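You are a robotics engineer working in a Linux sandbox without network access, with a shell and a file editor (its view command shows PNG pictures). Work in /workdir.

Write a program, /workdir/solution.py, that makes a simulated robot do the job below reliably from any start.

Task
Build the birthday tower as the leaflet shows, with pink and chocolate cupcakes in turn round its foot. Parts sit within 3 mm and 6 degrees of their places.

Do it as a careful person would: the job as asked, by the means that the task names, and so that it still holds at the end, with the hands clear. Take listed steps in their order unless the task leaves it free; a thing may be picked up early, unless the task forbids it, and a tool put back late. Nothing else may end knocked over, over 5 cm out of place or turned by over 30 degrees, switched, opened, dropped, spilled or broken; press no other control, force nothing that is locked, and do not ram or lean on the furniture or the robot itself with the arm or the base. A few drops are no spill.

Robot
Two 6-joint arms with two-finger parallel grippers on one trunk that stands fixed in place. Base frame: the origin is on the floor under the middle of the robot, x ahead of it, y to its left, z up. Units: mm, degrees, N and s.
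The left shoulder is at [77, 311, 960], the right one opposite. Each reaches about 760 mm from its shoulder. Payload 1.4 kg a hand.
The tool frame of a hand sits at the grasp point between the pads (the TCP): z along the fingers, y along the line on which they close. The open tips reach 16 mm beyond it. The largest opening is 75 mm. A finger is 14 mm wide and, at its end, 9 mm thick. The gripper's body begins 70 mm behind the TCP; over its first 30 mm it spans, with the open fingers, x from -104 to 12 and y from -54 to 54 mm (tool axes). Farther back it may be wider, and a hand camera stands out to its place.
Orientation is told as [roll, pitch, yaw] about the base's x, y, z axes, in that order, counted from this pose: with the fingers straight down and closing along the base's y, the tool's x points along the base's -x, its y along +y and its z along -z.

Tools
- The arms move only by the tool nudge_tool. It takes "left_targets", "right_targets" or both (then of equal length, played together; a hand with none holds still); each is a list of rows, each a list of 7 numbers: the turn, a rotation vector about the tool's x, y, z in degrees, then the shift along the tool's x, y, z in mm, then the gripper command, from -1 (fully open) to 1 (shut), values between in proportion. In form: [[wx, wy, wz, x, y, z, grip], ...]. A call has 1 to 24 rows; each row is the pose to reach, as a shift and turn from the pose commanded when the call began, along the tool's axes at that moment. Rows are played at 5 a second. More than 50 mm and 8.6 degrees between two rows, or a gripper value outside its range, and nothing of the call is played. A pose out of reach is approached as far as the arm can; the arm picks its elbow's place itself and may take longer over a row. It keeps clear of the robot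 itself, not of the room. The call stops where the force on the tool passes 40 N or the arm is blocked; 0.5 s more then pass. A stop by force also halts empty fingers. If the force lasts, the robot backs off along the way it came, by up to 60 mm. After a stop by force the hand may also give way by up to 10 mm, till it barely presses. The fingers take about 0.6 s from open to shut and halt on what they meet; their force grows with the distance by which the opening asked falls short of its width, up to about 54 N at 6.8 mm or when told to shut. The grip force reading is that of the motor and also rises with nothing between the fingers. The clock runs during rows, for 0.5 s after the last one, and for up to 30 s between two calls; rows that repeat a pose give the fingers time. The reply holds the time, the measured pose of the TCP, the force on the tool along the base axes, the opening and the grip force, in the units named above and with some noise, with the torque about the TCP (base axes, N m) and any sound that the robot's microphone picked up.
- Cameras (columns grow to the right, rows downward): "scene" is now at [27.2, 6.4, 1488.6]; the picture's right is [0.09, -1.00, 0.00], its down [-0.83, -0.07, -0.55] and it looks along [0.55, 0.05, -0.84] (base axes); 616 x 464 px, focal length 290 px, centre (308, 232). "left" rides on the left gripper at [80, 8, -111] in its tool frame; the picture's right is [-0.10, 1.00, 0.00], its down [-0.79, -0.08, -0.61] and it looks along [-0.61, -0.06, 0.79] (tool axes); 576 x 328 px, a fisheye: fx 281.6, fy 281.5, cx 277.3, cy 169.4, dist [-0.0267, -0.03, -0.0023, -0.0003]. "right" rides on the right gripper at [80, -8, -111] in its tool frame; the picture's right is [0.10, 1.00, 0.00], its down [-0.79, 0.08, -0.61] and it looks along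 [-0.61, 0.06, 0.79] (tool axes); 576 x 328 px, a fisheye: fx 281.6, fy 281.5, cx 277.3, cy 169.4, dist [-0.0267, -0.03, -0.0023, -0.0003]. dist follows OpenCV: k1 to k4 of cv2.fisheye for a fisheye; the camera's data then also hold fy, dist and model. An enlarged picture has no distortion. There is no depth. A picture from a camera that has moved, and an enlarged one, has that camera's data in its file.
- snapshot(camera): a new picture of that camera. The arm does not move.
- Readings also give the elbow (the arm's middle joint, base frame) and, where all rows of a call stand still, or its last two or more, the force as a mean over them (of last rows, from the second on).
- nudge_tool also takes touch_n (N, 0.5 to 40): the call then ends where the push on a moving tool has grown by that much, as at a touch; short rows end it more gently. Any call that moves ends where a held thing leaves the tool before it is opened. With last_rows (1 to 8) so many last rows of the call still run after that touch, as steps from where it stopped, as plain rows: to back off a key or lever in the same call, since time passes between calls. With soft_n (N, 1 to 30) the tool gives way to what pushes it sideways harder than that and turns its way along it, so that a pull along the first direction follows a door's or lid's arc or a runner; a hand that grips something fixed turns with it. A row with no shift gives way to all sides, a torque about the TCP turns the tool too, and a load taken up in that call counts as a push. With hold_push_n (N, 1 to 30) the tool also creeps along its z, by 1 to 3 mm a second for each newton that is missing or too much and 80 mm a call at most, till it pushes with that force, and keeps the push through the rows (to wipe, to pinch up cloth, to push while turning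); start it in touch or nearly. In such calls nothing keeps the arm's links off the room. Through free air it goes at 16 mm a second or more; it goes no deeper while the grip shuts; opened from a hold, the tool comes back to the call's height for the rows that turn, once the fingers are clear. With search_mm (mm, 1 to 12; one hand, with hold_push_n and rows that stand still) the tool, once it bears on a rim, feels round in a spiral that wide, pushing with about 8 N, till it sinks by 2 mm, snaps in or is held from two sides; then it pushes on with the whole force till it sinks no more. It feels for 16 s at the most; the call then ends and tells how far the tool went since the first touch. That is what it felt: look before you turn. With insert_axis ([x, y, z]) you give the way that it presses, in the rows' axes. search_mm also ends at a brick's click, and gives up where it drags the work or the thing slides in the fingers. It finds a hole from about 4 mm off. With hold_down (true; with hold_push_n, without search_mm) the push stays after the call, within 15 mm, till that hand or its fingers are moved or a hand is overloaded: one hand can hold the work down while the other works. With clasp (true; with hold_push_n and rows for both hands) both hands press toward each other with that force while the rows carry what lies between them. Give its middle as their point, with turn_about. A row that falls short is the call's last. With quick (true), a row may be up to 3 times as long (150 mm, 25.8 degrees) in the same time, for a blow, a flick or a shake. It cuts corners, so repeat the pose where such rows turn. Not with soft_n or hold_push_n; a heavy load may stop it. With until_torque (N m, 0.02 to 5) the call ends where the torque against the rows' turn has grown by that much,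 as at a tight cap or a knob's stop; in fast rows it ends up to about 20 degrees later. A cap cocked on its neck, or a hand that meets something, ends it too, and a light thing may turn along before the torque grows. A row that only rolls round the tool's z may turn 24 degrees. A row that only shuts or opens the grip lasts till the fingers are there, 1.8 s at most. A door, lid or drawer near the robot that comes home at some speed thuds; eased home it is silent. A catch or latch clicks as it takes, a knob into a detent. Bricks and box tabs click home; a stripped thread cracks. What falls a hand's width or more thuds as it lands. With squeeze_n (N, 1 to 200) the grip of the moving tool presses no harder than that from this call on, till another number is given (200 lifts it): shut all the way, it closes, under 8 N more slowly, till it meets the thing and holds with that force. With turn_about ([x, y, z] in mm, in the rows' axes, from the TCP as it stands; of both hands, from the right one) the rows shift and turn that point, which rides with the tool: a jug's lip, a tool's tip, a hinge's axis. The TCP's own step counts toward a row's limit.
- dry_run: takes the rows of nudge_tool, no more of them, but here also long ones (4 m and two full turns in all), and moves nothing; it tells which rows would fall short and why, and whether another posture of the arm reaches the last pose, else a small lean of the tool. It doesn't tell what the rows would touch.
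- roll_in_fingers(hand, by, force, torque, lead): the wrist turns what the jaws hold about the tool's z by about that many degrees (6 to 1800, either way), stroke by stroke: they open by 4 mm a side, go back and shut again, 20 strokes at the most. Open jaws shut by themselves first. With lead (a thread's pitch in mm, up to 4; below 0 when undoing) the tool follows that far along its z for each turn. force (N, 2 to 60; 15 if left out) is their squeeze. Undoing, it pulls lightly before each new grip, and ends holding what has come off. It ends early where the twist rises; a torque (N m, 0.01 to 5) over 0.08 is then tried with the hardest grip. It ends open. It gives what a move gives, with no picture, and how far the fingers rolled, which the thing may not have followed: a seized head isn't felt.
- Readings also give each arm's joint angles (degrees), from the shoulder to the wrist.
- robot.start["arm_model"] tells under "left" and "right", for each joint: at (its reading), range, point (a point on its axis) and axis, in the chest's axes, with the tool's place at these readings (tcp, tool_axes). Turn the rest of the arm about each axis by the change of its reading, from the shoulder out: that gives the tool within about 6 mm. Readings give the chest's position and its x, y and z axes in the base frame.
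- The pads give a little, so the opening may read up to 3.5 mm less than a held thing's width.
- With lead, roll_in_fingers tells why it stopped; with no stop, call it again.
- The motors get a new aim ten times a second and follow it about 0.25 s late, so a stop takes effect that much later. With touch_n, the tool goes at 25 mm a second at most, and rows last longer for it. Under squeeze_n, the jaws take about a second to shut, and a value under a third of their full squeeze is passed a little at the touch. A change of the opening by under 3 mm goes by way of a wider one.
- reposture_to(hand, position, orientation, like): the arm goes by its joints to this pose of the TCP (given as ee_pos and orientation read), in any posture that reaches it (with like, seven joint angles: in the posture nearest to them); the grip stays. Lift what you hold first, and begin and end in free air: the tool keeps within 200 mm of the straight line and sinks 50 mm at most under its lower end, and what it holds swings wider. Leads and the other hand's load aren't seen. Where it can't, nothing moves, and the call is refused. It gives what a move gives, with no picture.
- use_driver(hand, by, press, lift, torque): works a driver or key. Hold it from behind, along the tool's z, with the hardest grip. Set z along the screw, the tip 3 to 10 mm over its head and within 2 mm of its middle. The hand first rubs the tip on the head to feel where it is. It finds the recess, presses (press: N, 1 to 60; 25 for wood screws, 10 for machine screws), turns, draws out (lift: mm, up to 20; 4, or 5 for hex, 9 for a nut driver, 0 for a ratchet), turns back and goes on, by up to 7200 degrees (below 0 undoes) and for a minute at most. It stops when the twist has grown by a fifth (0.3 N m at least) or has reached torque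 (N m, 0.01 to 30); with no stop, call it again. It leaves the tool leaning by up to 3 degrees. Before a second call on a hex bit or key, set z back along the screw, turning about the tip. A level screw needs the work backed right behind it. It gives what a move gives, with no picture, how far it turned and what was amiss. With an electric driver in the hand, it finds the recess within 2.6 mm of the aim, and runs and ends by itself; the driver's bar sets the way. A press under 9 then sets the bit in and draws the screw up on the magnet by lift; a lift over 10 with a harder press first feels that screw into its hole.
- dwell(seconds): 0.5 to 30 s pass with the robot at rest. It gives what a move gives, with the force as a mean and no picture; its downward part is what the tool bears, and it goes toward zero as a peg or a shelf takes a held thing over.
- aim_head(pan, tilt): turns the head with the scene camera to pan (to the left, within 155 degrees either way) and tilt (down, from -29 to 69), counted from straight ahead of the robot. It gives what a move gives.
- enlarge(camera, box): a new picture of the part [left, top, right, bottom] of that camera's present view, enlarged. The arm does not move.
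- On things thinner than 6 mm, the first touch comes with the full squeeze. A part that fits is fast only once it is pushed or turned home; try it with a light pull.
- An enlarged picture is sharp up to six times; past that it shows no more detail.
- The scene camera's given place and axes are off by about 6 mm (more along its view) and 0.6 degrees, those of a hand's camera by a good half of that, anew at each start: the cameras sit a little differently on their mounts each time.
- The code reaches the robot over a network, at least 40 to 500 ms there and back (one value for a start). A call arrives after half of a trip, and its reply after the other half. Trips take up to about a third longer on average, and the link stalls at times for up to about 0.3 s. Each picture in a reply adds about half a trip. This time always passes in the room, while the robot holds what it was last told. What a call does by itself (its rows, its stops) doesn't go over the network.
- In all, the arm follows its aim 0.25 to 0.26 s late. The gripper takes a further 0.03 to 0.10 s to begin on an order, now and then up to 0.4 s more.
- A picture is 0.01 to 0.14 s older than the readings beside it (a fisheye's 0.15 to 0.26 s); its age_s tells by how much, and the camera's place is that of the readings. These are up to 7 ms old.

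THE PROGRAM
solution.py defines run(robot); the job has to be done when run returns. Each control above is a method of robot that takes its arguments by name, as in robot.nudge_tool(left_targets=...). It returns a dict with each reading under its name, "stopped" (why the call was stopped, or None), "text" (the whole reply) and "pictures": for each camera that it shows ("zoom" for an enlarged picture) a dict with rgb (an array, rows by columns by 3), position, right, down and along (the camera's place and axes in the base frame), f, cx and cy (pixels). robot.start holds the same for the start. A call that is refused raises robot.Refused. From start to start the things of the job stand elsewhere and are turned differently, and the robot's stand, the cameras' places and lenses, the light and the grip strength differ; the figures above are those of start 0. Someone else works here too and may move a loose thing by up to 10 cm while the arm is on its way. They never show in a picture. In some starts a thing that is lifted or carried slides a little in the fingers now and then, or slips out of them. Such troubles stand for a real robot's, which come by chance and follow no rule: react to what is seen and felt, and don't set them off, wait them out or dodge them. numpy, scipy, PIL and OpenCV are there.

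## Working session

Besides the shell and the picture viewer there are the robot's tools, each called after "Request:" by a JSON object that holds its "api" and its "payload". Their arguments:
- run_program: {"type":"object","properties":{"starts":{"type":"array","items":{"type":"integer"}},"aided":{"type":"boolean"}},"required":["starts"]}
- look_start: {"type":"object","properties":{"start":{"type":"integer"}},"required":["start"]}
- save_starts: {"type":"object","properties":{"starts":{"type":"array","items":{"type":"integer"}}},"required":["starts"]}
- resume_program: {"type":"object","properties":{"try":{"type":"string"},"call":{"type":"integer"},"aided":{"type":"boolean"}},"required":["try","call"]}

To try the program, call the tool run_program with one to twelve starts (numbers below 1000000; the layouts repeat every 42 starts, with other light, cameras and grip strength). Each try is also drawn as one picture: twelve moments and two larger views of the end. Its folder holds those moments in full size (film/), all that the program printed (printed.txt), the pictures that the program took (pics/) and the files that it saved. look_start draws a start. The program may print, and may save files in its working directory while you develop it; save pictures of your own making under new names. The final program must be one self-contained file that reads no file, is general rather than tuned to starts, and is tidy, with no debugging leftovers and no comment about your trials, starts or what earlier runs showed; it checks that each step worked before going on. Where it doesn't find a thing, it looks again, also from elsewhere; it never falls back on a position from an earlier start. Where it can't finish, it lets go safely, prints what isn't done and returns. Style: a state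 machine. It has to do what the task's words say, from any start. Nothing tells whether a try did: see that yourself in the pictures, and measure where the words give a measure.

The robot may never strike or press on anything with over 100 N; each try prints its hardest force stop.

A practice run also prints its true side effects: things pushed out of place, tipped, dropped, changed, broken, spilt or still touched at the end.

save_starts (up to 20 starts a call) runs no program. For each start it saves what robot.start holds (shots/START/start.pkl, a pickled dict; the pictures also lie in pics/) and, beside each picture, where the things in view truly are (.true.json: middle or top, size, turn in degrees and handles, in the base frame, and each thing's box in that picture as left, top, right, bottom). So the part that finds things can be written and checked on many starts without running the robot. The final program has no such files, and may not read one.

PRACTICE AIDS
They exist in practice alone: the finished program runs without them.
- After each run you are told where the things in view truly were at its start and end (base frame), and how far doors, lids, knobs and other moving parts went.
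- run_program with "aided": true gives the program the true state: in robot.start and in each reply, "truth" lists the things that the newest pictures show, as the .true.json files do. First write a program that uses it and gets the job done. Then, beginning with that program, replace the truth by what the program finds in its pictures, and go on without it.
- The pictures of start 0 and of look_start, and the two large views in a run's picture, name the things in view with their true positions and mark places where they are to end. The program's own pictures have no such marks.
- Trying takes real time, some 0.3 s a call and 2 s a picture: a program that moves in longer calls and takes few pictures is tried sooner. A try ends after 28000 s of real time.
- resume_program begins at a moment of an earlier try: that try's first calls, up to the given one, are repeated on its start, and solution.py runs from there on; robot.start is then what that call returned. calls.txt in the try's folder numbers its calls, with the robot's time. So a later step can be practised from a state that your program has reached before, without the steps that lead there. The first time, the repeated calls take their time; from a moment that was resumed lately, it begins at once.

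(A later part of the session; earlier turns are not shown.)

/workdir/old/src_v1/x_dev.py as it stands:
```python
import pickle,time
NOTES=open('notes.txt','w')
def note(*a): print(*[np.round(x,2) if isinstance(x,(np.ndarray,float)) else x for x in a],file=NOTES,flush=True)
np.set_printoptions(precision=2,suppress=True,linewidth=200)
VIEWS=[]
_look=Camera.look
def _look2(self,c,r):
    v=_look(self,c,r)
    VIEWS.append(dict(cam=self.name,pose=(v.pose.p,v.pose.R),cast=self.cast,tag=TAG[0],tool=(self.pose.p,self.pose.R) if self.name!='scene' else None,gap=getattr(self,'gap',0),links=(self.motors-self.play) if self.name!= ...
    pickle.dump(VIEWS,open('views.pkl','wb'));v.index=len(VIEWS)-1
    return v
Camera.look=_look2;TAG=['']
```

```bash
cd /workdir && cat src/d_robot.py src/x_dev.py src/x_t.py
```

```text
# ---------------------------------------------------------------- cameras and arms

class Setback(Exception):
    """A step didn't work as planned; it may be tried again."""


class Gauge:
    """A Kalman filter over the errors of the joints, shoulders and camera mounts, and the stand's place."""

    JOINTS = {'left': slice(0, 6), 'right': slice(18, 24)}
    SHOULDERS = {'left': slice(6, 12), 'right': slice(24, 30)}
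    MOUNTS = {'left': slice(12, 18), 'right': slice(30, 36), 'scene': slice(36, 42)}
    STAND = slice(42, 45)
    JOINT_SCATTER = 0.08

    def __init__(self):
        arm = [1.5, 1.5, 1.5, 3, 3, 3] + [5, 4, 3, 0.4, 0.7, 0.01] + [2.2, 2.2, 6, 0.3, 0.3, 0.3]
        self.spread = np.diag(np.square(arm + arm + [5, 5, 9, 0.6, 0.6, 0.6] + [100, 100, 45]))
        self.state = np.zeros(len(self.spread))

    def stand(self, state=None):
        x, y, yaw = (self.state if state is None else state)[self.STAND]
        return upright(x, y, DECK, yaw)

    def shift_stand(self, pose, doubt):
        self.state[self.STAND] = [*pose.p[:2], pose.yaw]
        self.spread[self.STAND, self.STAND] += np.eye(3) * doubt ** 2

    def learn(self, misfit, information, joints=None):
        """Takes in one sighting; misfit(state) is the step from the expected pose to the seen one."""
        state = self.state
        for _ in range(3):
            miss = misfit(state)
            slope = np.array([miss - misfit(state + d) for d in np.eye(len(state)) * 1e-3]).T / 1e-3
            noise = np.linalg.inv(information + np.eye(6) * 1e-4) + np.diag([0.2] * 3 + [0.05] * 3) ** 2
            if joints:
                noise += slope[:, joints] @ slope[:, joints].T * self.JOINT_SCATTER ** 2
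            gain = self.spread @ slope.T @ np.linalg.inv(slope @ self.spread @ slope.T + noise)
            state = self.state + gain @ (miss + slope @ (state - self.state))
        self.state, self.spread = state, self.spread - gain @ slope @ self.spread
        if joints:
            self.spread[joints, joints] += np.eye(6) * 0.02 ** 2


class Camera:
    NARROWEST = 110     # pixels that an enlarged picture spans at the least

    def __init__(self, robot, gauge, name, picture):
        self.robot, self.gauge, self.name = robot, gauge, name
        self.lens, self.cast = picture, colour_cast(picture)
        self.mount = camera_pose(picture)

    def eye(self, state=None):
        errors = (self.gauge.state if state is None else state)[Gauge.MOUNTS[self.name]]
        return self.mount @ Pose().moved(errors)

    def look(self, centres, radius):
        """An enlarged view of the balls of this radius round the given points."""
        points = np.reshape(centres, (-1, 1, 3)) + radius * np.r_[np.eye(3), -np.eye(3)]
        pixels = to_pixels(self.lens, self.eye().inv() @ points.reshape(-1, 3))
        frame = np.array(self.lens['rgb'].shape[1::-1])
        low, high = np.clip([pixels.min(0), pixels.max(0)], 0, frame)
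        size = np.minimum(np.clip((high - low).max(), self.NARROWEST, 420), frame)
        corner = np.clip((low + high - size) / 2, 0, frame - size)
        reply = self.robot.enlarge(camera=self.name, box=[int(v) for v in (*corner, *(corner + size))])
        return View(reply['pictures']['zoom'], self.eye(), self.cast)

    def panorama(self):
        """The whole table in one sharp view, stitched from enlargements of evened brightness."""
        tile = np.array(self.lens['rgb'].shape[1::-1]) // 4
        corner = (to_pixels(self.lens, self.eye().inv() @ [480, -30, TABLE + 30]) - tile * [1.5, 1]).astype(int)
        boxes = [np.r_[corner + tile * [i, j], corner + tile * [i + 1, j + 1]] for j in range(2) for i in range(3)]
        pictures = [self.robot.enlarge(camera=self.name, box=box.tolist())['pictures']['zoom'] for box in boxes]
        tiles = [picture['rgb'].astype(np.float32) + 1 for picture in pictures]
        for k in (0, 2, 3, 4, 5):
            seam = tiles[k - 3][-1] / tiles[k][0] if k > 2 else tiles[1][:, -(k > 0)] / tiles[k][:, -(k == 0)]
            tiles[k] *= np.median(seam)
        rgb = np.vstack([np.hstack(tiles[:3]), np.hstack(tiles[3:])])
        return View({**pictures[0], 'rgb': rgb}, self.eye(), self.cast)

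    def learn_stand(self, sighting):
        seen = sighting.outline.view.pose.inv() @ sighting.pose
        self.gauge.learn(lambda state: self.gauge.stand(state).step_to(self.eye(state) @ seen),
                         sighting.information, Gauge.JOINTS.get(self.name))


class Arm(Camera):
    """An arm with its camera. Poses are true ones: joint errors and friction are made up for."""

    FRICTION = np.array([0.24, 0.72, 0.62, 0.5, 0.45, 0.33])    # degrees that a moving joint trails
    BACKLASH = np.array([0.13, 0.05, 0.05, 0.07, 0.03, 0.07])
    GIVE = np.degrees(1e-3 / np.array([80.0, 80, 80, 10, 10, 10]))    # degrees per N mm
    OPENING = 75.0
    NARROWEST = 300

    def __init__(self, robot, gauge, name):
        super().__init__(robot, gauge, name, robot.start['pictures'][name])
        self.kinematics = Kinematics(robot.start['arm_model'][name], np.array(robot.start['chest position']))
        self.base = self.kinematics.base
        self.motors, self.play, self.sag, self.friction = None, np.zeros(6), np.zeros(6), self.FRICTION
        self.grip, self.load, self.calibrated = -1.0, None, False
        self.shunned = []       # poses at which something went wrong
        self.read(robot.start)
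        self.command = self.reading
        self.mount = self.reading.inv() @ self.mount

    def read(self, reply):
        turn = Rotation.from_euler('xyz', reply[self.name + '_orientation'], degrees=True).as_matrix()
        self.reading = Pose(reply[self.name + '_ee_pos'], turn @ FINGERS_DOWN)
        self.gap, self.squeeze = reply[self.name + '_finger_gap'], reply[self.name + '_grasp_force']
        motors = self.kinematics.joints(self.reading)
        if self.motors is not None:
            self.play = np.clip(self.play + motors - self.motors, -self.BACKLASH, self.BACKLASH)
        self.motors = motors

    def joints(self, state=None):
        return self.motors - self.play + (self.gauge.state if state is None else state)[Gauge.JOINTS[self.name]]

    def shoulder(self, state=None):
        """The slight displacement of the whole arm."""
        errors = (self.gauge.state if state is None else state)[Gauge.SHOULDERS[self.name]]
        return Pose(self.base).moved(errors) @ Pose(-self.base)

    def solve(self, p, R):
        back = self.shoulder().inv()
        return self.kinematics.solve(back @ p, back.R @ R)

    @property
    def pose(self):
        return self.shoulder() @ self.kinematics.tool(self.joints())

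    def eye(self, state=None):
        return self.shoulder(state) @ self.kinematics.tool(self.joints(state)) @ super().eye(state)

    def look(self, centres, radius):
        view = super().look(centres, radius)
        for side in (-1, 1):
            view.cover(self.pose @ ((FINGER_HULL + [0, self.gap / 2, 0]) * [1, side, 1]))
        return view

    def learn_fingers(self):
        """Finds where the camera sits from the open fingertips; False if they don't stand out."""
        model, tool = fingers_model(self.gap), self.pose
        view = super().look(tool @ [[0, -40, 10], [0, 40, 10]], 18)
        outline = Outline(view, model, tool)
        shifts = (grid(9, 1) + UP * np.arange(-18, 19, 3)[:, None, None]).reshape(-1, 3) @ view.pose.R.T
        guess = tool + shifts[outline.match(tool @ outline.points + shifts[:, None], 3).argmax()]
        sighting = Sighting(view, model, guess, [5, 5, 9, 0.3, 0.3, 0.3], (6, 4, 3), tool)
        if sighting.share < 0.6:
            return False
        seen = view.pose.inv() @ sighting.pose
        self.gauge.learn(lambda state: tool.step_to(tool @ Camera.eye(self, state) @ seen), sighting.information)
        return True

    def droop(self, joints):
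        """How far the joints must be led to bear the carried load, which is (weight, place in the tool)."""
        if self.load is None:
            return np.zeros(6)
        tool, points, axes = self.kinematics.chain(joints)
        return self.GIVE * (np.cross(axes, tool @ self.load[1] - points) @ UP) * self.load[0]

    def send(self, aims):
        """Plays a list of commanded joint angles, in rows short enough for the robot."""
        poses, last = [], self.command
        for aim in aims:
            step = last.step_to(self.kinematics.tool(aim))
            count = int(max(norm(step[:3]) / 48, norm(step[3:]) / 8.3)) + 1
            poses += [last.moved(step * (k + 1) / count) for k in range(count)]
            last = poses[-1]
        for first in range(0, len(poses), 24):
            batch = poses[first:first + 24]
            moves = [self.command.inv() @ pose for pose in batch]
            rows = [[*map(float, rotvec(m.R)), *map(float, m.p), float(self.grip)] for m in moves]
            self.command = batch[-1]
            trouble = self.play_rows(rows)
            if trouble:
                raise Setback(f'the {self.name} arm was held up: {trouble}')

    def play_rows(self, rows, **options):
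        """Returns what kept the arm from following the rows, if anything did."""
        reply = self.robot.nudge_tool(**{self.name + '_targets': rows}, **options)
        self.read(reply)
        miss = self.kinematics.tool(self.motors + self.droop(self.motors)).step_to(self.command)
        trouble = reply['stopped'] or (norm(miss[:3]) > 45 or norm(miss[3:]) > 12) and 'out of reach'
        if trouble:
            note('trouble', trouble, miss, len(rows), self.motors)
            self.command, self.sag = self.reading, np.zeros(6)
        return trouble

    def follow(self, path, free=True):
        """Runs through true joint angles, leading each joint by its friction the way it moves."""
        start = self.joints()
        anchor, way, aims = start.copy(), np.zeros(6), []
        short = np.abs(np.subtract(path, start)).max(0) < 1.5
        self.friction = np.where(short, self.friction, (2 * self.friction + self.FRICTION) / 3)
        for index, joints in enumerate(path):
            ahead = path[min(index + 1, len(path) - 1)]
            moving = abs(ahead - anchor) > 0.06
            way[moving], anchor[moving] = np.sign(ahead - anchor)[moving], ahead[moving]
            lead = self.sag + self.droop(joints)
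            if not index:
                aims.append(self.motors + lead + 0.8 * self.friction * way)
            travel = joints - start - self.play + (self.BACKLASH + self.friction) * way
            aims.append(self.motors + lead + travel * abs(way))
        self.send(aims)
        if free:
            lag = abs(way) * (aims[-1] - self.motors - lead - self.friction * way)
            self.sag += np.where(short, 0.3, 0.5) * lag
            self.friction = np.clip(self.friction + 0.3 * short * lag * way, 0.3 * self.FRICTION, 1.5 * self.FRICTION)

    def move(self, *goals, speed=180.0, free=True):
        """Goes through these poses in straight, eased moves."""
        path, start = [], self.pose
        for goal in goals:
            step = start.step_to(goal)
            seconds = max(norm(step[:3]) / speed, norm(step[3:]) / 28)
            if seconds > 0.004 or goal is goals[-1]:
                ticks = np.linspace(0, 1, int(5 * seconds) + 3)[1:]
                joints, room = self.solve(*between(start, goal, ticks ** 2 * (3 - 2 * ticks)))
                if room.min() < -8:
                    raise Setback(f'the {self.name} arm cannot reach there')
                path, start = path + list(joints), goal
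        self.follow(path, free)

    def settle(self, goal, point=ORIGIN, tolerance=0.8):
        """Brings a point of the tool to its goal, moving the few joints that do it most surely."""
        goal, weights = self.shoulder().inv() @ goal, np.array([1, 1, 0.6, 0.7, 0.7, 0.4])
        for patience in 1.12 ** np.arange(10):
            joints = self.joints()
            tool, points, axes = self.kinematics.chain(joints)
            miss = weights * np.r_[goal @ point - tool @ point, tool.step_to(goal)[3:]]
            if norm(miss[:3]) < tolerance * patience and norm(miss[3:]) < patience:
                return
            slope = weights[:, None] * np.c_[np.radians(np.cross(axes, tool @ point - points)), axes].T
            scatter = np.full(6, 0.1)
            scatter[2] = 0.12 / np.sin(np.radians(np.clip(joints[2] - Kinematics.STRAIGHT, 15, 90))) ** 2
            options = []
            for subset in range(1, 64):
                used = slope * (subset >> np.arange(6) & 1)
                turn = np.linalg.lstsq(used, miss, rcond=None)[0]
                cost = ((miss - used @ turn) ** 2).sum() + ((scatter * used) ** 2).sum() + 0.05 * turn @ turn
                options.append((cost, turn))
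            turn = min(options, key=lambda option: option[0])[1]
            count = int(abs(turn).max() / 0.5) + 2
            self.follow(joints + turn * np.arange(1, count + 1)[:, None] / count)
        raise Setback(f'the {self.name} hand does not come to rest in its place')

    def set_gap(self, gap, squeeze=200):
        self.grip = 1 - 2 * gap / self.OPENING
        self.play_rows([[0] * 6 + [self.grip]] * 2, squeeze_n=squeeze)

    def grips(self, kind):
        """Whether the shut fingers have a part of this kind between them."""
        if kind.soft:
            return self.gap < kind.width + 3 and (self.gap > kind.pinch + 1.5 or self.squeeze > 1.2)
        return -3.5 < self.gap - kind.width < 3

    def relax(self):
        """Stops pushing on whatever the hand bears against."""
        self.send([self.motors + self.sag + self.droop(self.joints())])

    def rehome(self, pose):
        """Goes to a pose in free air by an absolute command, from which later rows are counted."""
        joints = self.kinematics.joints(pose)
        angles = Rotation.from_matrix(pose.R @ FINGERS_DOWN).as_euler('xyz', degrees=True)
        self.read(self.robot.reposture_to(hand=self.name, position=pose.p.tolist(), orientation=angles.tolist(),
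                                          like=np.insert(joints, 2, 0).tolist()))
        self.command, self.sag = pose, np.zeros(6)




# ---- development hooks
import pickle,time,traceback,io,os
NOTES=open('notes.txt','w');CALLS=[0,0.];T0=time.time();RESUME=None;VERBOSE=None
def note(*a): print(CALLS[0],'%.0f'%CALLS[1],*[np.round(x,2) if isinstance(x,(np.ndarray,float)) else x for x in a],file=NOTES,flush=True)
np.set_printoptions(precision=2,suppress=True,linewidth=220,legacy='1.25')
VIEWS=[];JOB=[None];STATES={}
def freeze(o,memo):
    if isinstance(o,Kind):return ('kind',o.name)
    if isinstance(o,_Spy):return ('robot',)
    if callable(o) and hasattr(o,'__self__'):return ('state',o.__name__)
    if isinstance(o,dict):return ('dict',[(freeze(k,memo),freeze(v,memo)) for k,v in o.items()]) if 'rgb' not in o else ('lens',{**o,'rgb':o['rgb'].shape})
    if isinstance(o,(list,tuple,set)):return (type(o).__name__,[freeze(v,memo) for v in o])
    if type(o).__name__ in globals() and isinstance(globals()[type(o).__name__],type) and hasattr(o,'__dict__'):
        if id(o) in memo:return ('ref',id(o))
        memo[id(o)]=o;return ('obj',type(o).__name__,id(o),{k:freeze(v,memo) for k,v in o.__dict__.items()})
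    if isinstance(o,cycle):return ("raw",None)
    return ('raw',o.copy() if isinstance(o,np.ndarray) else o)
def thaw(t,memo,robot):
    k=t[0]
    if k=='kind':return next(x for x in (PILLAR,PINK,CHOCOLATE,CAKE,CANDLE) if x.name==t[1])
    if k=='robot':return robot
    if k=='state':return getattr(memo['job'],t[1])
    if k=='dict':return {thaw(a,memo,robot):thaw(b,memo,robot) for a,b in t[1]}
    if k=='lens':return {**t[1],'rgb':np.zeros(t[1]['rgb'],'u1')}
    if k in('list','tuple','set'):return {'list':list,'tuple':tuple,'set':set}[k](thaw(v,memo,robot) for v in t[1])
    if k=='ref':return memo[t[1]]
    if k=='obj':
        o=memo[t[2]]=object.__new__(globals()[t[1]]);memo.setdefault('job',o)
        for a,v in t[3].items():setattr(o,a,thaw(v,memo,robot))
        return o
    return t[1].copy() if isinstance(t[1],np.ndarray) else t[1]
def restore(run,call,robot=None,index=0):
    name,t=pickle.load(open(f'/workdir/runs/{run}/states.pkl','rb'))[call][index];j=thaw(t,{},robot);return j,name
def mark(job,state):
    note('STATE',state.__name__);STATES.setdefault(CALLS[0],[]).append((state.__name__,freeze(job,{})))
def dump():
    pickle.dump(STATES,open('states.pkl','wb'));pickle.dump(VIEWS,open('views.pkl','wb'))
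def _keep(self,v,tag):
    j=JOB[0]
    VIEWS.append(dict(cam=self.name,call=CALLS[0],pose=(v.pose.p,v.pose.R),cast=self.cast,tag=tag,lens={**v.lens,'rgb':cv2.imencode('.png' if tag!='pano' else '.jpg',np.clip(v.lens['rgb'],0,255).astype('u1'))[1]},job=freeze(j,{})))
    return v
_look=Camera.look;_pano=Camera.panorama
Camera.look=lambda self,*a,**k:_keep(self,_look(self,*a,**k),'')
Camera.panorama=lambda self,*a,**k:_keep(self,_pano(self,*a,**k),'pano')
class _Spy:
    def __init__(s,r):s.r=r;s.start=r.start;s.Refused=r.Refused
    def __getattr__(s,n):
        f=getattr(s.r,n)
        def g(**k):
            r=f(**k);CALLS[0]+=1;CALLS[1]=r.get('time',CALLS[1]);s.last=r
            for line in r.get('text','').split('\n'):
                if line and not line.startswith(('time','left_','right_','chest ','head pan','left joints allow','right joints allow','taken')) and 'times; it has' not in line:note('TEXT',line[:300])
            if r.get('stopped'):note('STOPPED',r['stopped'])
            if VERBOSE and n=='nudge_tool':note(' '.join(l for l in r['text'].split('\n') if l.startswith(VERBOSE)))
            return r
        return g
_settle=Arm.settle
def _settle2(self,goal,point=ORIGIN,*a,**k):
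    n=CALLS[0];e=goal@point-self.pose@point;_settle(self,goal,point,*a,**k);note('  settle',CALLS[0]-n,e,goal@point-self.pose@point,self.pose.step_to(goal)[3:])
Arm.settle=_settle2
DROPS={};COUNT={};STOP={}
START=int(os.getcwd().split('start')[-1]) if 'start' in os.getcwd() else -1
_send=Arm.send;_carry=Job.carry;_choose=Job.choose;DROP=[None]
def carry(self):
    k=self.part.kind.name.split()[0];COUNT[k]=COUNT.get(k,0)+1;DROP[0]=DROPS.get(START,{}).get((k,COUNT[k]))
    return _carry(self)
def choose(self):
    if START in STOP and not self.layout.vacant(STEPS[STOP[START]]):return None
    return _choose(self)
Job.carry=carry;Job.choose=choose
def _send2(self,aims):
    if DROP[0] is None:return _send(self,aims)
    f,DROP[0]=DROP[0],None;k=JOB[0].part.kind
    _send(self,aims[:max(1,int(f*len(aims)))]);note('DROP',k.name,self.pose.p)
    self.set_gap(k.width+10);self.robot.dwell(seconds=0.5);self.set_gap(k.pinch,k.squeeze)
    raise Setback('emulated slip')
Arm.send=_send2
def run(robot):
    note(os.getcwd(),START)
    spy=_Spy(robot);first=None
    if RESUME:
        JOB[0],name=restore(RESUME[0],RESUME[1],spy,*RESUME[2:]);CALLS[0]=RESUME[1];first=getattr(JOB[0],name)
        if 'patch' in globals():patch(JOB[0])
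        for arm in JOB[0].arms.values():
            if arm.name+'_ee_pos' in robot.start:arm.read(robot.start)
    else:JOB[0]=Job(spy)
    try:
        if 'experiment' in globals():experiment(JOB[0])
        else:JOB[0].run(first)
    except Exception:note(traceback.format_exc());raise
    finally:dump()
    note('real',time.time()-T0,'cpu',time.process_time())
DROPS={42:{('pillar',1):0.1,('pillar',4):0.6},45:{('pillar',2):0.5,('pink',1):0.5,('pink',3):0.8},46:{('pink',1):0.3,('pink',3):0.65,('chocolate',1):0.7,('chocolate',3):0.5,('candle',1):0.15,('candle',3):0.95},48:{('candle',1):0.4,('candle',3):0.6,('chocolate',2):0.85}}
STOP={42:0,45:1}
```

```bash
cd /workdir && cat src/a_geom.py src/b_view.py
```

```text
"""Builds the birthday tower: pillars, cupcakes, cake and candles.

Every thing is found by fitting the outline of its model to a picture. The stand doubles as the
gauge on which each arm learns where its hand truly is. Units are mm, degrees, N and s.
"""
from contextlib import suppress
from dataclasses import dataclass, replace
from functools import cache
from itertools import cycle, product

import cv2
import numpy as np
from scipy.ndimage import median_filter
from scipy.spatial.transform import Rotation


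# ---------------------------------------------------------------- geometry

UP = np.array([0.0, 0.0, 1.0])
FINGERS_DOWN = np.diag([-1.0, 1.0, -1.0])
norm = np.linalg.norm


def rot(vector):
    return cv2.Rodrigues(np.radians(np.asarray(vector, float)))[0]


def rotvec(matrix):
    return Rotation.from_matrix(matrix).as_rotvec(degrees=True)


def wrap(angle, period=360.0):
    return (angle + period / 2) % period - period / 2


def radial(angle):
    """Level unit vectors at the given bearings."""
    a = np.radians(np.asarray(angle, float))
    return np.stack([np.cos(a), np.sin(a), 0 * a], -1)


def bearing(vector):
    return np.degrees(np.arctan2(vector[..., 1], vector[..., 0]))


def lean(heading, pitch, roll=0.0):
    """The hand faces `heading` and its fingers swing forward from straight down by `pitch`."""
    return rot(UP * heading) @ rot([0, -pitch, 0]) @ FINGERS_DOWN @ rot(UP * roll)


class Pose:
    """A rigid placement; `@` chains it with another pose or applies it to points."""

    def __init__(self, p=(0, 0, 0), R=None):
        self.p = np.array(p, float)
        self.R = np.eye(3) if R is None else np.array(R, float)

    def __matmul__(self, other):
        if isinstance(other, Pose):
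            return Pose(self.p + self.R @ other.p, self.R @ other.R)
        return np.asarray(other, float) @ self.R.T + self.p

    def __add__(self, shift):
        return Pose(self.p + shift, self.R)

    def inv(self):
        return Pose(-self.R.T @ self.p, self.R.T)

    def moved(self, step):
        """Shifted by step[:3] and turned about its own origin by step[3:], in outer axes."""
        return Pose(self.p + step[:3], rot(step[3:]) @ self.R)

    def step_to(self, other):
        return np.r_[other.p - self.p, rotvec(other.R @ self.R.T)]

    @property
    def yaw(self):
        return bearing(self.R[:, 0])

    @property
    def tilt(self):
        return np.degrees(np.arccos(np.clip(self.R[2, 2], -1, 1)))


def between(start, goal, shares):
    """Positions and orientations along the straight way from one pose to another."""
    steps = np.outer(shares, start.step_to(goal))
    return start.p + steps[:, :3], Rotation.from_rotvec(steps[:, 3:], degrees=True).as_matrix() @ start.R


def swing(axis):
    """The least rotation that brings this unit vector upright."""
    across = np.cross(axis, UP)
    return rot(across / (norm(across) + 1e-9) * np.degrees(np.arctan2(norm(across), axis[2])))


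def upright(x, y, z, yaw=0.0):
    return Pose([x, y, z], rot(UP * yaw))


class Kinematics:
    """A turning base, three parallel joints and a two-joint wrist."""

    JOINTS = [0, 1, 3, 4, 5, 6]
    HOME = np.array([0.0, 0.0, 90.0, 90.0, 90.0, 0.0])
    STRAIGHT, FOLDED = 14.0, 170.0      # the elbow's angle with the arm stretched out, and touching itself

    def __init__(self, model, chest):
        self.zero = np.array(model['at'])[self.JOINTS]
        self.limits = np.array(model['range'])[self.JOINTS]
        self.limits[2, 1] = self.FOLDED
        self.points = np.array(model['point'])[self.JOINTS] + chest
        self.axes = np.array(model['axis'])[self.JOINTS]
        self.axes /= norm(self.axes, axis=1)[:, None]
        self.tip = Pose(np.array(model['tcp']) + chest,
                        Rotation.from_matrix(np.array(model['tool_axes']).T).as_matrix())
        # Restate the chain at HOME, where all its axes lie along those of the base.
        self.tip, self.points, axes = self.chain(self.HOME)
        self.tip.R, self.axes, self.zero = np.round(self.tip.R), np.round(axes), self.HOME
        self.base = self.points[0]
        self.points[1:, 1] = self.base[1]
        self.points[4:] = [self.points[5, 0], self.base[1], self.points[4, 2]]
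        self.wrist = self.tip.inv() @ self.points[5]
        self.signs = self.axes[range(6), [2, 1, 1, 1, 0, 2]]

    def chain(self, q):
        """The tool's pose, and a point and the direction of each joint's axis."""
        link, points, axes = Pose(), [], []
        for point, axis, angle in zip(self.points, self.axes, q - self.zero):
            points.append(link @ point)
            axes.append(link.R @ axis)
            turn = rot(axis * angle)
            link = link @ Pose(point - turn @ point, turn)
        return link @ self.tip, np.array(points), np.array(axes)

    def tool(self, q):
        return self.chain(q)[0]

    def solve(self, p, R):
        """Joint angles for arrays of tool poses, and the degrees left to the nearest limit."""
        wrist = p + R @ self.wrist - self.base
        turn = np.arctan2(wrist[..., 1], wrist[..., 0])
        c, s, D = np.cos(turn)[..., None], np.sin(turn)[..., None], R @ self.tip.R.T
        ahead, aside = c * D[..., 0, :] + s * D[..., 1, :], c * D[..., 1, :] - s * D[..., 0, :]
        pitch = np.arctan2(ahead[..., 2], D[..., 2, 2])
        side = -np.arcsin(np.clip(aside[..., 2], -1, 1))
        roll = np.arctan2(aside[..., 0], aside[..., 1])
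        # In the arm's plane a point is the complex number up + 1j * ahead.
        flat = (self.points - self.base) @ [1j, 0, 1]
        upper, fore, hand = np.diff(flat[1:5])
        span = wrist[..., 2] + 1j * norm(wrist[..., :2], axis=-1) - hand * np.exp(1j * pitch) - flat[1]
        cosine = (abs(span) ** 2 - abs(upper) ** 2 - abs(fore) ** 2) / (2 * abs(upper * fore))
        bend = np.degrees(np.arccos(np.clip(cosine, -1, 1)))
        elbow = np.radians(bend) - np.angle(fore / upper)
        shoulder = np.angle(span / (upper + fore * np.exp(1j * elbow)))
        turns = np.stack([turn, shoulder, elbow, pitch - shoulder - elbow, side, roll], -1)
        q = self.zero + self.signs * wrap(np.degrees(turns))
        room = np.minimum(q - self.limits[:, 0], self.limits[:, 1] - q).min(-1)
        return q, np.minimum(room, np.where(cosine < 1, bend - 16, -16 - 100 * (cosine - 1)))

    def wrist_points(self, joints, p, R):
        """The middles of the two bulky wrist motors."""
        turns = (joints - self.zero) * self.signs
        ahead, pitch = radial(turns[..., 0]), np.radians(turns[..., 1:4].sum(-1))[..., None]
        top, back = ahead * np.cos(pitch) - UP * np.sin(pitch), ahead * np.sin(pitch) + UP * np.cos(pitch)
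        wrist = p + R @ self.wrist
        return np.stack([wrist + 55 * top, wrist + norm(self.points[4] - self.points[3]) * back], -2)

    def joints(self, pose):
        return self.solve(pose.p, pose.R)[0]


# ---------------------------------------------------------------- pictures

def ramp(value, low, high):
    return np.clip((value - low) / (high - low), 0, 1)


def sample(image, pixels):
    flat = pixels.reshape(-1, 2).astype(np.float32)
    grid = np.resize(flat, (len(flat) // 1024 + 1, 1024, 2))
    values = cv2.remap(image, grid, None, cv2.INTER_LINEAR, borderMode=cv2.BORDER_REPLICATE)
    return values.ravel()[:len(flat)].reshape(pixels.shape[:-1])


def camera_pose(picture):
    axes = np.array([picture['right'], picture['down'], picture['along']]).T
    return Pose(picture['position'], Rotation.from_matrix(axes).as_matrix())


def colour_cast(picture):
    """The mean tint of a wide picture, most of which shows grey furniture and floor."""
    pixels = cv2.blur(picture['rgb'].astype(np.float32), (5, 5))[::4, ::4].reshape(-1, 3)
    pixels = pixels[(pixels.min(1) > 50) & (pixels.max(1) < 240)]
    return np.median(pixels / pixels.mean(1, keepdims=True), 0)


def to_pixels(lens, points):
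    flat = points[..., :2] / np.maximum(points[..., 2:], 1)
    if lens.get('model') == 'fisheye':
        reach = norm(flat, axis=-1, keepdims=True) + 1e-9
        angle = np.arctan(reach)
        flat = flat / reach * angle * np.polyval([*lens['dist'][::-1], 1], angle ** 2)
    return flat * lens['f'] + [lens['cx'] - 0.5, lens['cy'] - 0.5]


class View:
    """A picture from a known place, as maps of lightness, of tints and of the things' colours."""

    CONTRAST = {'light': 0.08, 'blue': 0.04, 'yellow': 0.05, 'rosy': 0.025}

    def __init__(self, picture, pose, cast):
        self.lens, self.pose = picture, pose
        image = cv2.GaussianBlur(picture['rgb'].astype(np.float32), (0, 0), 0.8) / cast
        r, g, b = cv2.split(image)
        mean, red = (r + g + b) / 3, (r - g) / (r + g + 20)
        blue, yellow = (b - r) / (b + r + 20), (g - b) / (g + b + 20)
        rosy = (r + b - 2 * g) / (r + b + 2 * g + 40)
        self.tints = {'light': np.log(mean + 12), 'blue': blue, 'yellow': yellow, 'rosy': rosy}
        self.colours = {
            'any': np.ones_like(mean),
            'cool': ramp(blue, -0.03, 0.02),
            'blue': ramp(blue, 0.06, 0.14),
            'gold': ramp(yellow, 0.25, 0.38),
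            'warm': ramp(-blue, 0.06, 0.12),
            'pink': ramp(rosy, 0.035, 0.07) * ramp(red, 0.05, 0.1) * ramp(yellow, 0.03, -0.01),
            'brown': ramp(red, 0.04, 0.09) * ramp(rosy, 0.0, 0.02) * ramp(yellow, -0.02, 0.02)
                     * ramp(yellow, 0.3, 0.2) * ramp(mean, 130, 95),
            'white': ramp(np.hypot(blue, rosy), 0.17, 0.1) * ramp(mean, 70, 110),
            'dark': ramp(mean, 130, 100) * ramp(abs(blue), 0.3, 0.2),
        }
        self.covered = np.zeros_like(mean)

    def project(self, points):
        return to_pixels(self.lens, (points - self.pose.p) @ self.pose.R)

    def cover(self, points):
        """Marks the hull of these points as hiding whatever lies behind it."""
        hull = cv2.convexHull(np.clip(self.project(points), -4000, 4000).astype(np.int32))
        cv2.fillConvexPoly(self.covered, hull, 1.0)

    def shows(self, pixels):
        height, width = self.covered.shape
        inside = (pixels > 3).all(-1) & (pixels < [width - 4, height - 4]).all(-1)
        return inside & (sample(self.covered, pixels) < 0.5)

    def scale(self, point):
        """Pixels to a millimetre at this point."""
        return self.lens['f'] / max((point - self.pose.p) @ self.pose.R[:, 2], 60)


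class Outline:
    """Points on a model's edges as one camera sees them.

    An edge's style is (tint, sign, colour, roughness): going inward the tint rises (+1), falls
    (-1) or does either (0), just inside lies that colour, and it strays by so many millimetres.
    """

    def __init__(self, view, model, pose):
        edges = model(pose.inv() @ view.pose.p)
        self.view = view
        self.points, along, inward = (np.concatenate([e[i] for e in edges]) for i in (1, 2, 3))
        self.styles = list(dict.fromkeys(e[0] for e in edges))
        self.style = np.repeat([self.styles.index(e[0]) for e in edges], [len(e[1]) for e in edges])
        self.stray = np.maximum(np.array([s[3] for s in self.styles])[self.style] * view.scale(pose.p), 0.7)
        self.pixels = view.project(pose @ self.points)
        self.along = view.project(pose @ (self.points + 0.1 * along)) - self.pixels
        self.along /= norm(self.along, axis=1)[:, None] + 1e-9
        across = self.along[:, ::-1] * [-1, 1]
        inside = view.project(pose @ (self.points + 0.1 * inward)) - self.pixels
        self.normals = across * np.where((across * inside).sum(1) < 0, -1, 1)[:, None]

    def match(self, clouds, spread):
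        """For each placement of its points, the share of the outline with an edge within `spread` px."""
        pixels = self.view.project(clouds)
        shown, met = self.view.shows(pixels), np.zeros(pixels.shape[:2])
        for index, (tint, sign, colour, _) in enumerate(self.styles):
            chosen = self.style == index
            offset = self.normals[chosen] * (spread + self.stray[chosen, None])
            inside, outside = pixels[:, chosen] + offset, pixels[:, chosen] - offset
            rise = (sample(self.view.tints[tint], inside) - sample(self.view.tints[tint], outside)) / View.CONTRAST[tint]
            met[:, chosen] = ramp(sign * rise if sign else abs(rise), 0.4, 1.5) * sample(self.view.colours[colour], inside)
        return (met * shown).sum(1) / np.maximum(shown.sum(1), 0.3 * len(self.points))

    def trace(self, reach):
        """The pixel of the best edge within `reach` px of each point, and its weight."""
        steps = np.arange(-reach - 3, reach + 4.0)
        lines = self.pixels[:, None] + self.normals[:, None] * steps[:, None]
        rise, gate = np.zeros((2, len(lines), len(steps) - 2))
        for index, (tint, sign, colour, _) in enumerate(self.styles):
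            chosen = self.style == index
            profile = sum(sample(self.view.tints[tint], lines[chosen] + side * self.along[chosen, None])
                          for side in (-1.2, 0, 1.2)) / (3 * View.CONTRAST[tint])
            slope = profile[:, 2:] - profile[:, :-2]
            rise[chosen] = sign * slope if sign else abs(slope)
            gate[chosen] = sample(self.view.colours[colour], lines[chosen, 2:] + 1.5 * self.normals[chosen, None])
        peaks = (rise[:, 1:-1] >= rise[:, 2:]) & (rise[:, 1:-1] > rise[:, :-2]) & (gate[:, 1:-1] > 0.3)
        score = peaks * np.sqrt(np.maximum(rise[:, 1:-1], 0)) * np.exp(-(steps[2:-2] / reach) ** 2 / 2)
        row, best = np.arange(len(lines)), score.argmax(1)
        before, top, after = (rise[row, best + k] for k in range(3))
        offset = steps[best + 2] + np.clip((before - after) / 2 / np.minimum(before - 2 * top + after, -1e-9), -0.5, 0.5)
        weight = np.minimum(top, 1) * (top > 0.3) * (score[row, best] > 0) * self.view.shows(self.pixels)
        return self.pixels + self.normals * offset[:, None], weight


class Sighting:
    """A model's pose fitted to a view, held near `prior` by the spreads in `slack`.

    `share` tells how much of the visible outline lies on edges, `information` how firmly the
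    picture alone fixes the pose.
    """

    def __init__(self, view, model, pose, slack, reaches=(8, 5, 3, 2), prior=None):
        prior = prior or pose
        stiffness = np.diag(np.asarray(slack, float) ** -2) if np.ndim(slack) == 1 else np.linalg.inv(slack)
        for reach in reaches:
            outline = Outline(view, model, pose)
            found, strength = outline.trace(max(reach, int(2 * outline.stray.max())))
            for narrowing in 0.7 ** np.arange(4):
                points = pose @ outline.points
                pixels = view.project(points)
                miss = ((found - pixels) * outline.normals).sum(1)
                slope = np.stack([((view.project(points + d) - pixels) * outline.normals).sum(1)
                                  for d in np.eye(3) * 0.01], 1) / 0.01
                slope = np.c_[slope, np.radians(np.cross(points - pose.p, slope))]
                width = np.maximum(outline.stray, 0.45 * reach * narrowing)
                weight = strength * (0.7 / outline.stray) / (1 + (miss / width) ** 2) ** 2
                self.information = slope.T @ (slope * weight[:, None])
                pull = slope.T @ (weight * miss) + stiffness @ pose.step_to(prior)
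                pose = pose.moved(np.linalg.solve(self.information + stiffness, pull))
        self.pose, self.outline, self.miss = pose, outline, miss
        self.met = (abs(miss) < 1.9 * outline.stray) & (strength > 0)
        self.share = self.met.sum() / max(view.shows(outline.pixels).sum(), 0.2 * len(miss))


def grid(reach, step):
    """Level shifts that fill a disc."""
    ticks = np.arange(-(reach // step), reach // step + 1) * step
    shifts = np.stack([*np.meshgrid(ticks, ticks), np.zeros((len(ticks),) * 2)], -1).reshape(-1, 3)
    return shifts[norm(shifts, axis=1) <= reach]


def sweep(view, model, guess, reach, step, turns=(0,), count=3, plane=np.eye(3)):
    """The poses near a guess, shifted by up to `reach` and turned in a plane, at which the outline matches best."""
    shifts, ranked = grid(reach, step) @ plane.T, []
    for turn in turns:
        pose = guess.moved(np.r_[0, 0, 0, plane[:, 2] * turn])
        outline = Outline(view, model, pose)
        scores = outline.match(pose @ outline.points + shifts[:, None], 0.5 * step * view.scale(guess.p) + 0.8)
        for _ in range(count):
            best = scores.argmax()
            ranked.append((scores[best], pose + shifts[best]))
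            scores[norm(shifts - shifts[best], axis=1) < 2.5 * step] = 0
    return [pose for _, pose in sorted(ranked, key=lambda entry: -entry[0])[:count]]
```

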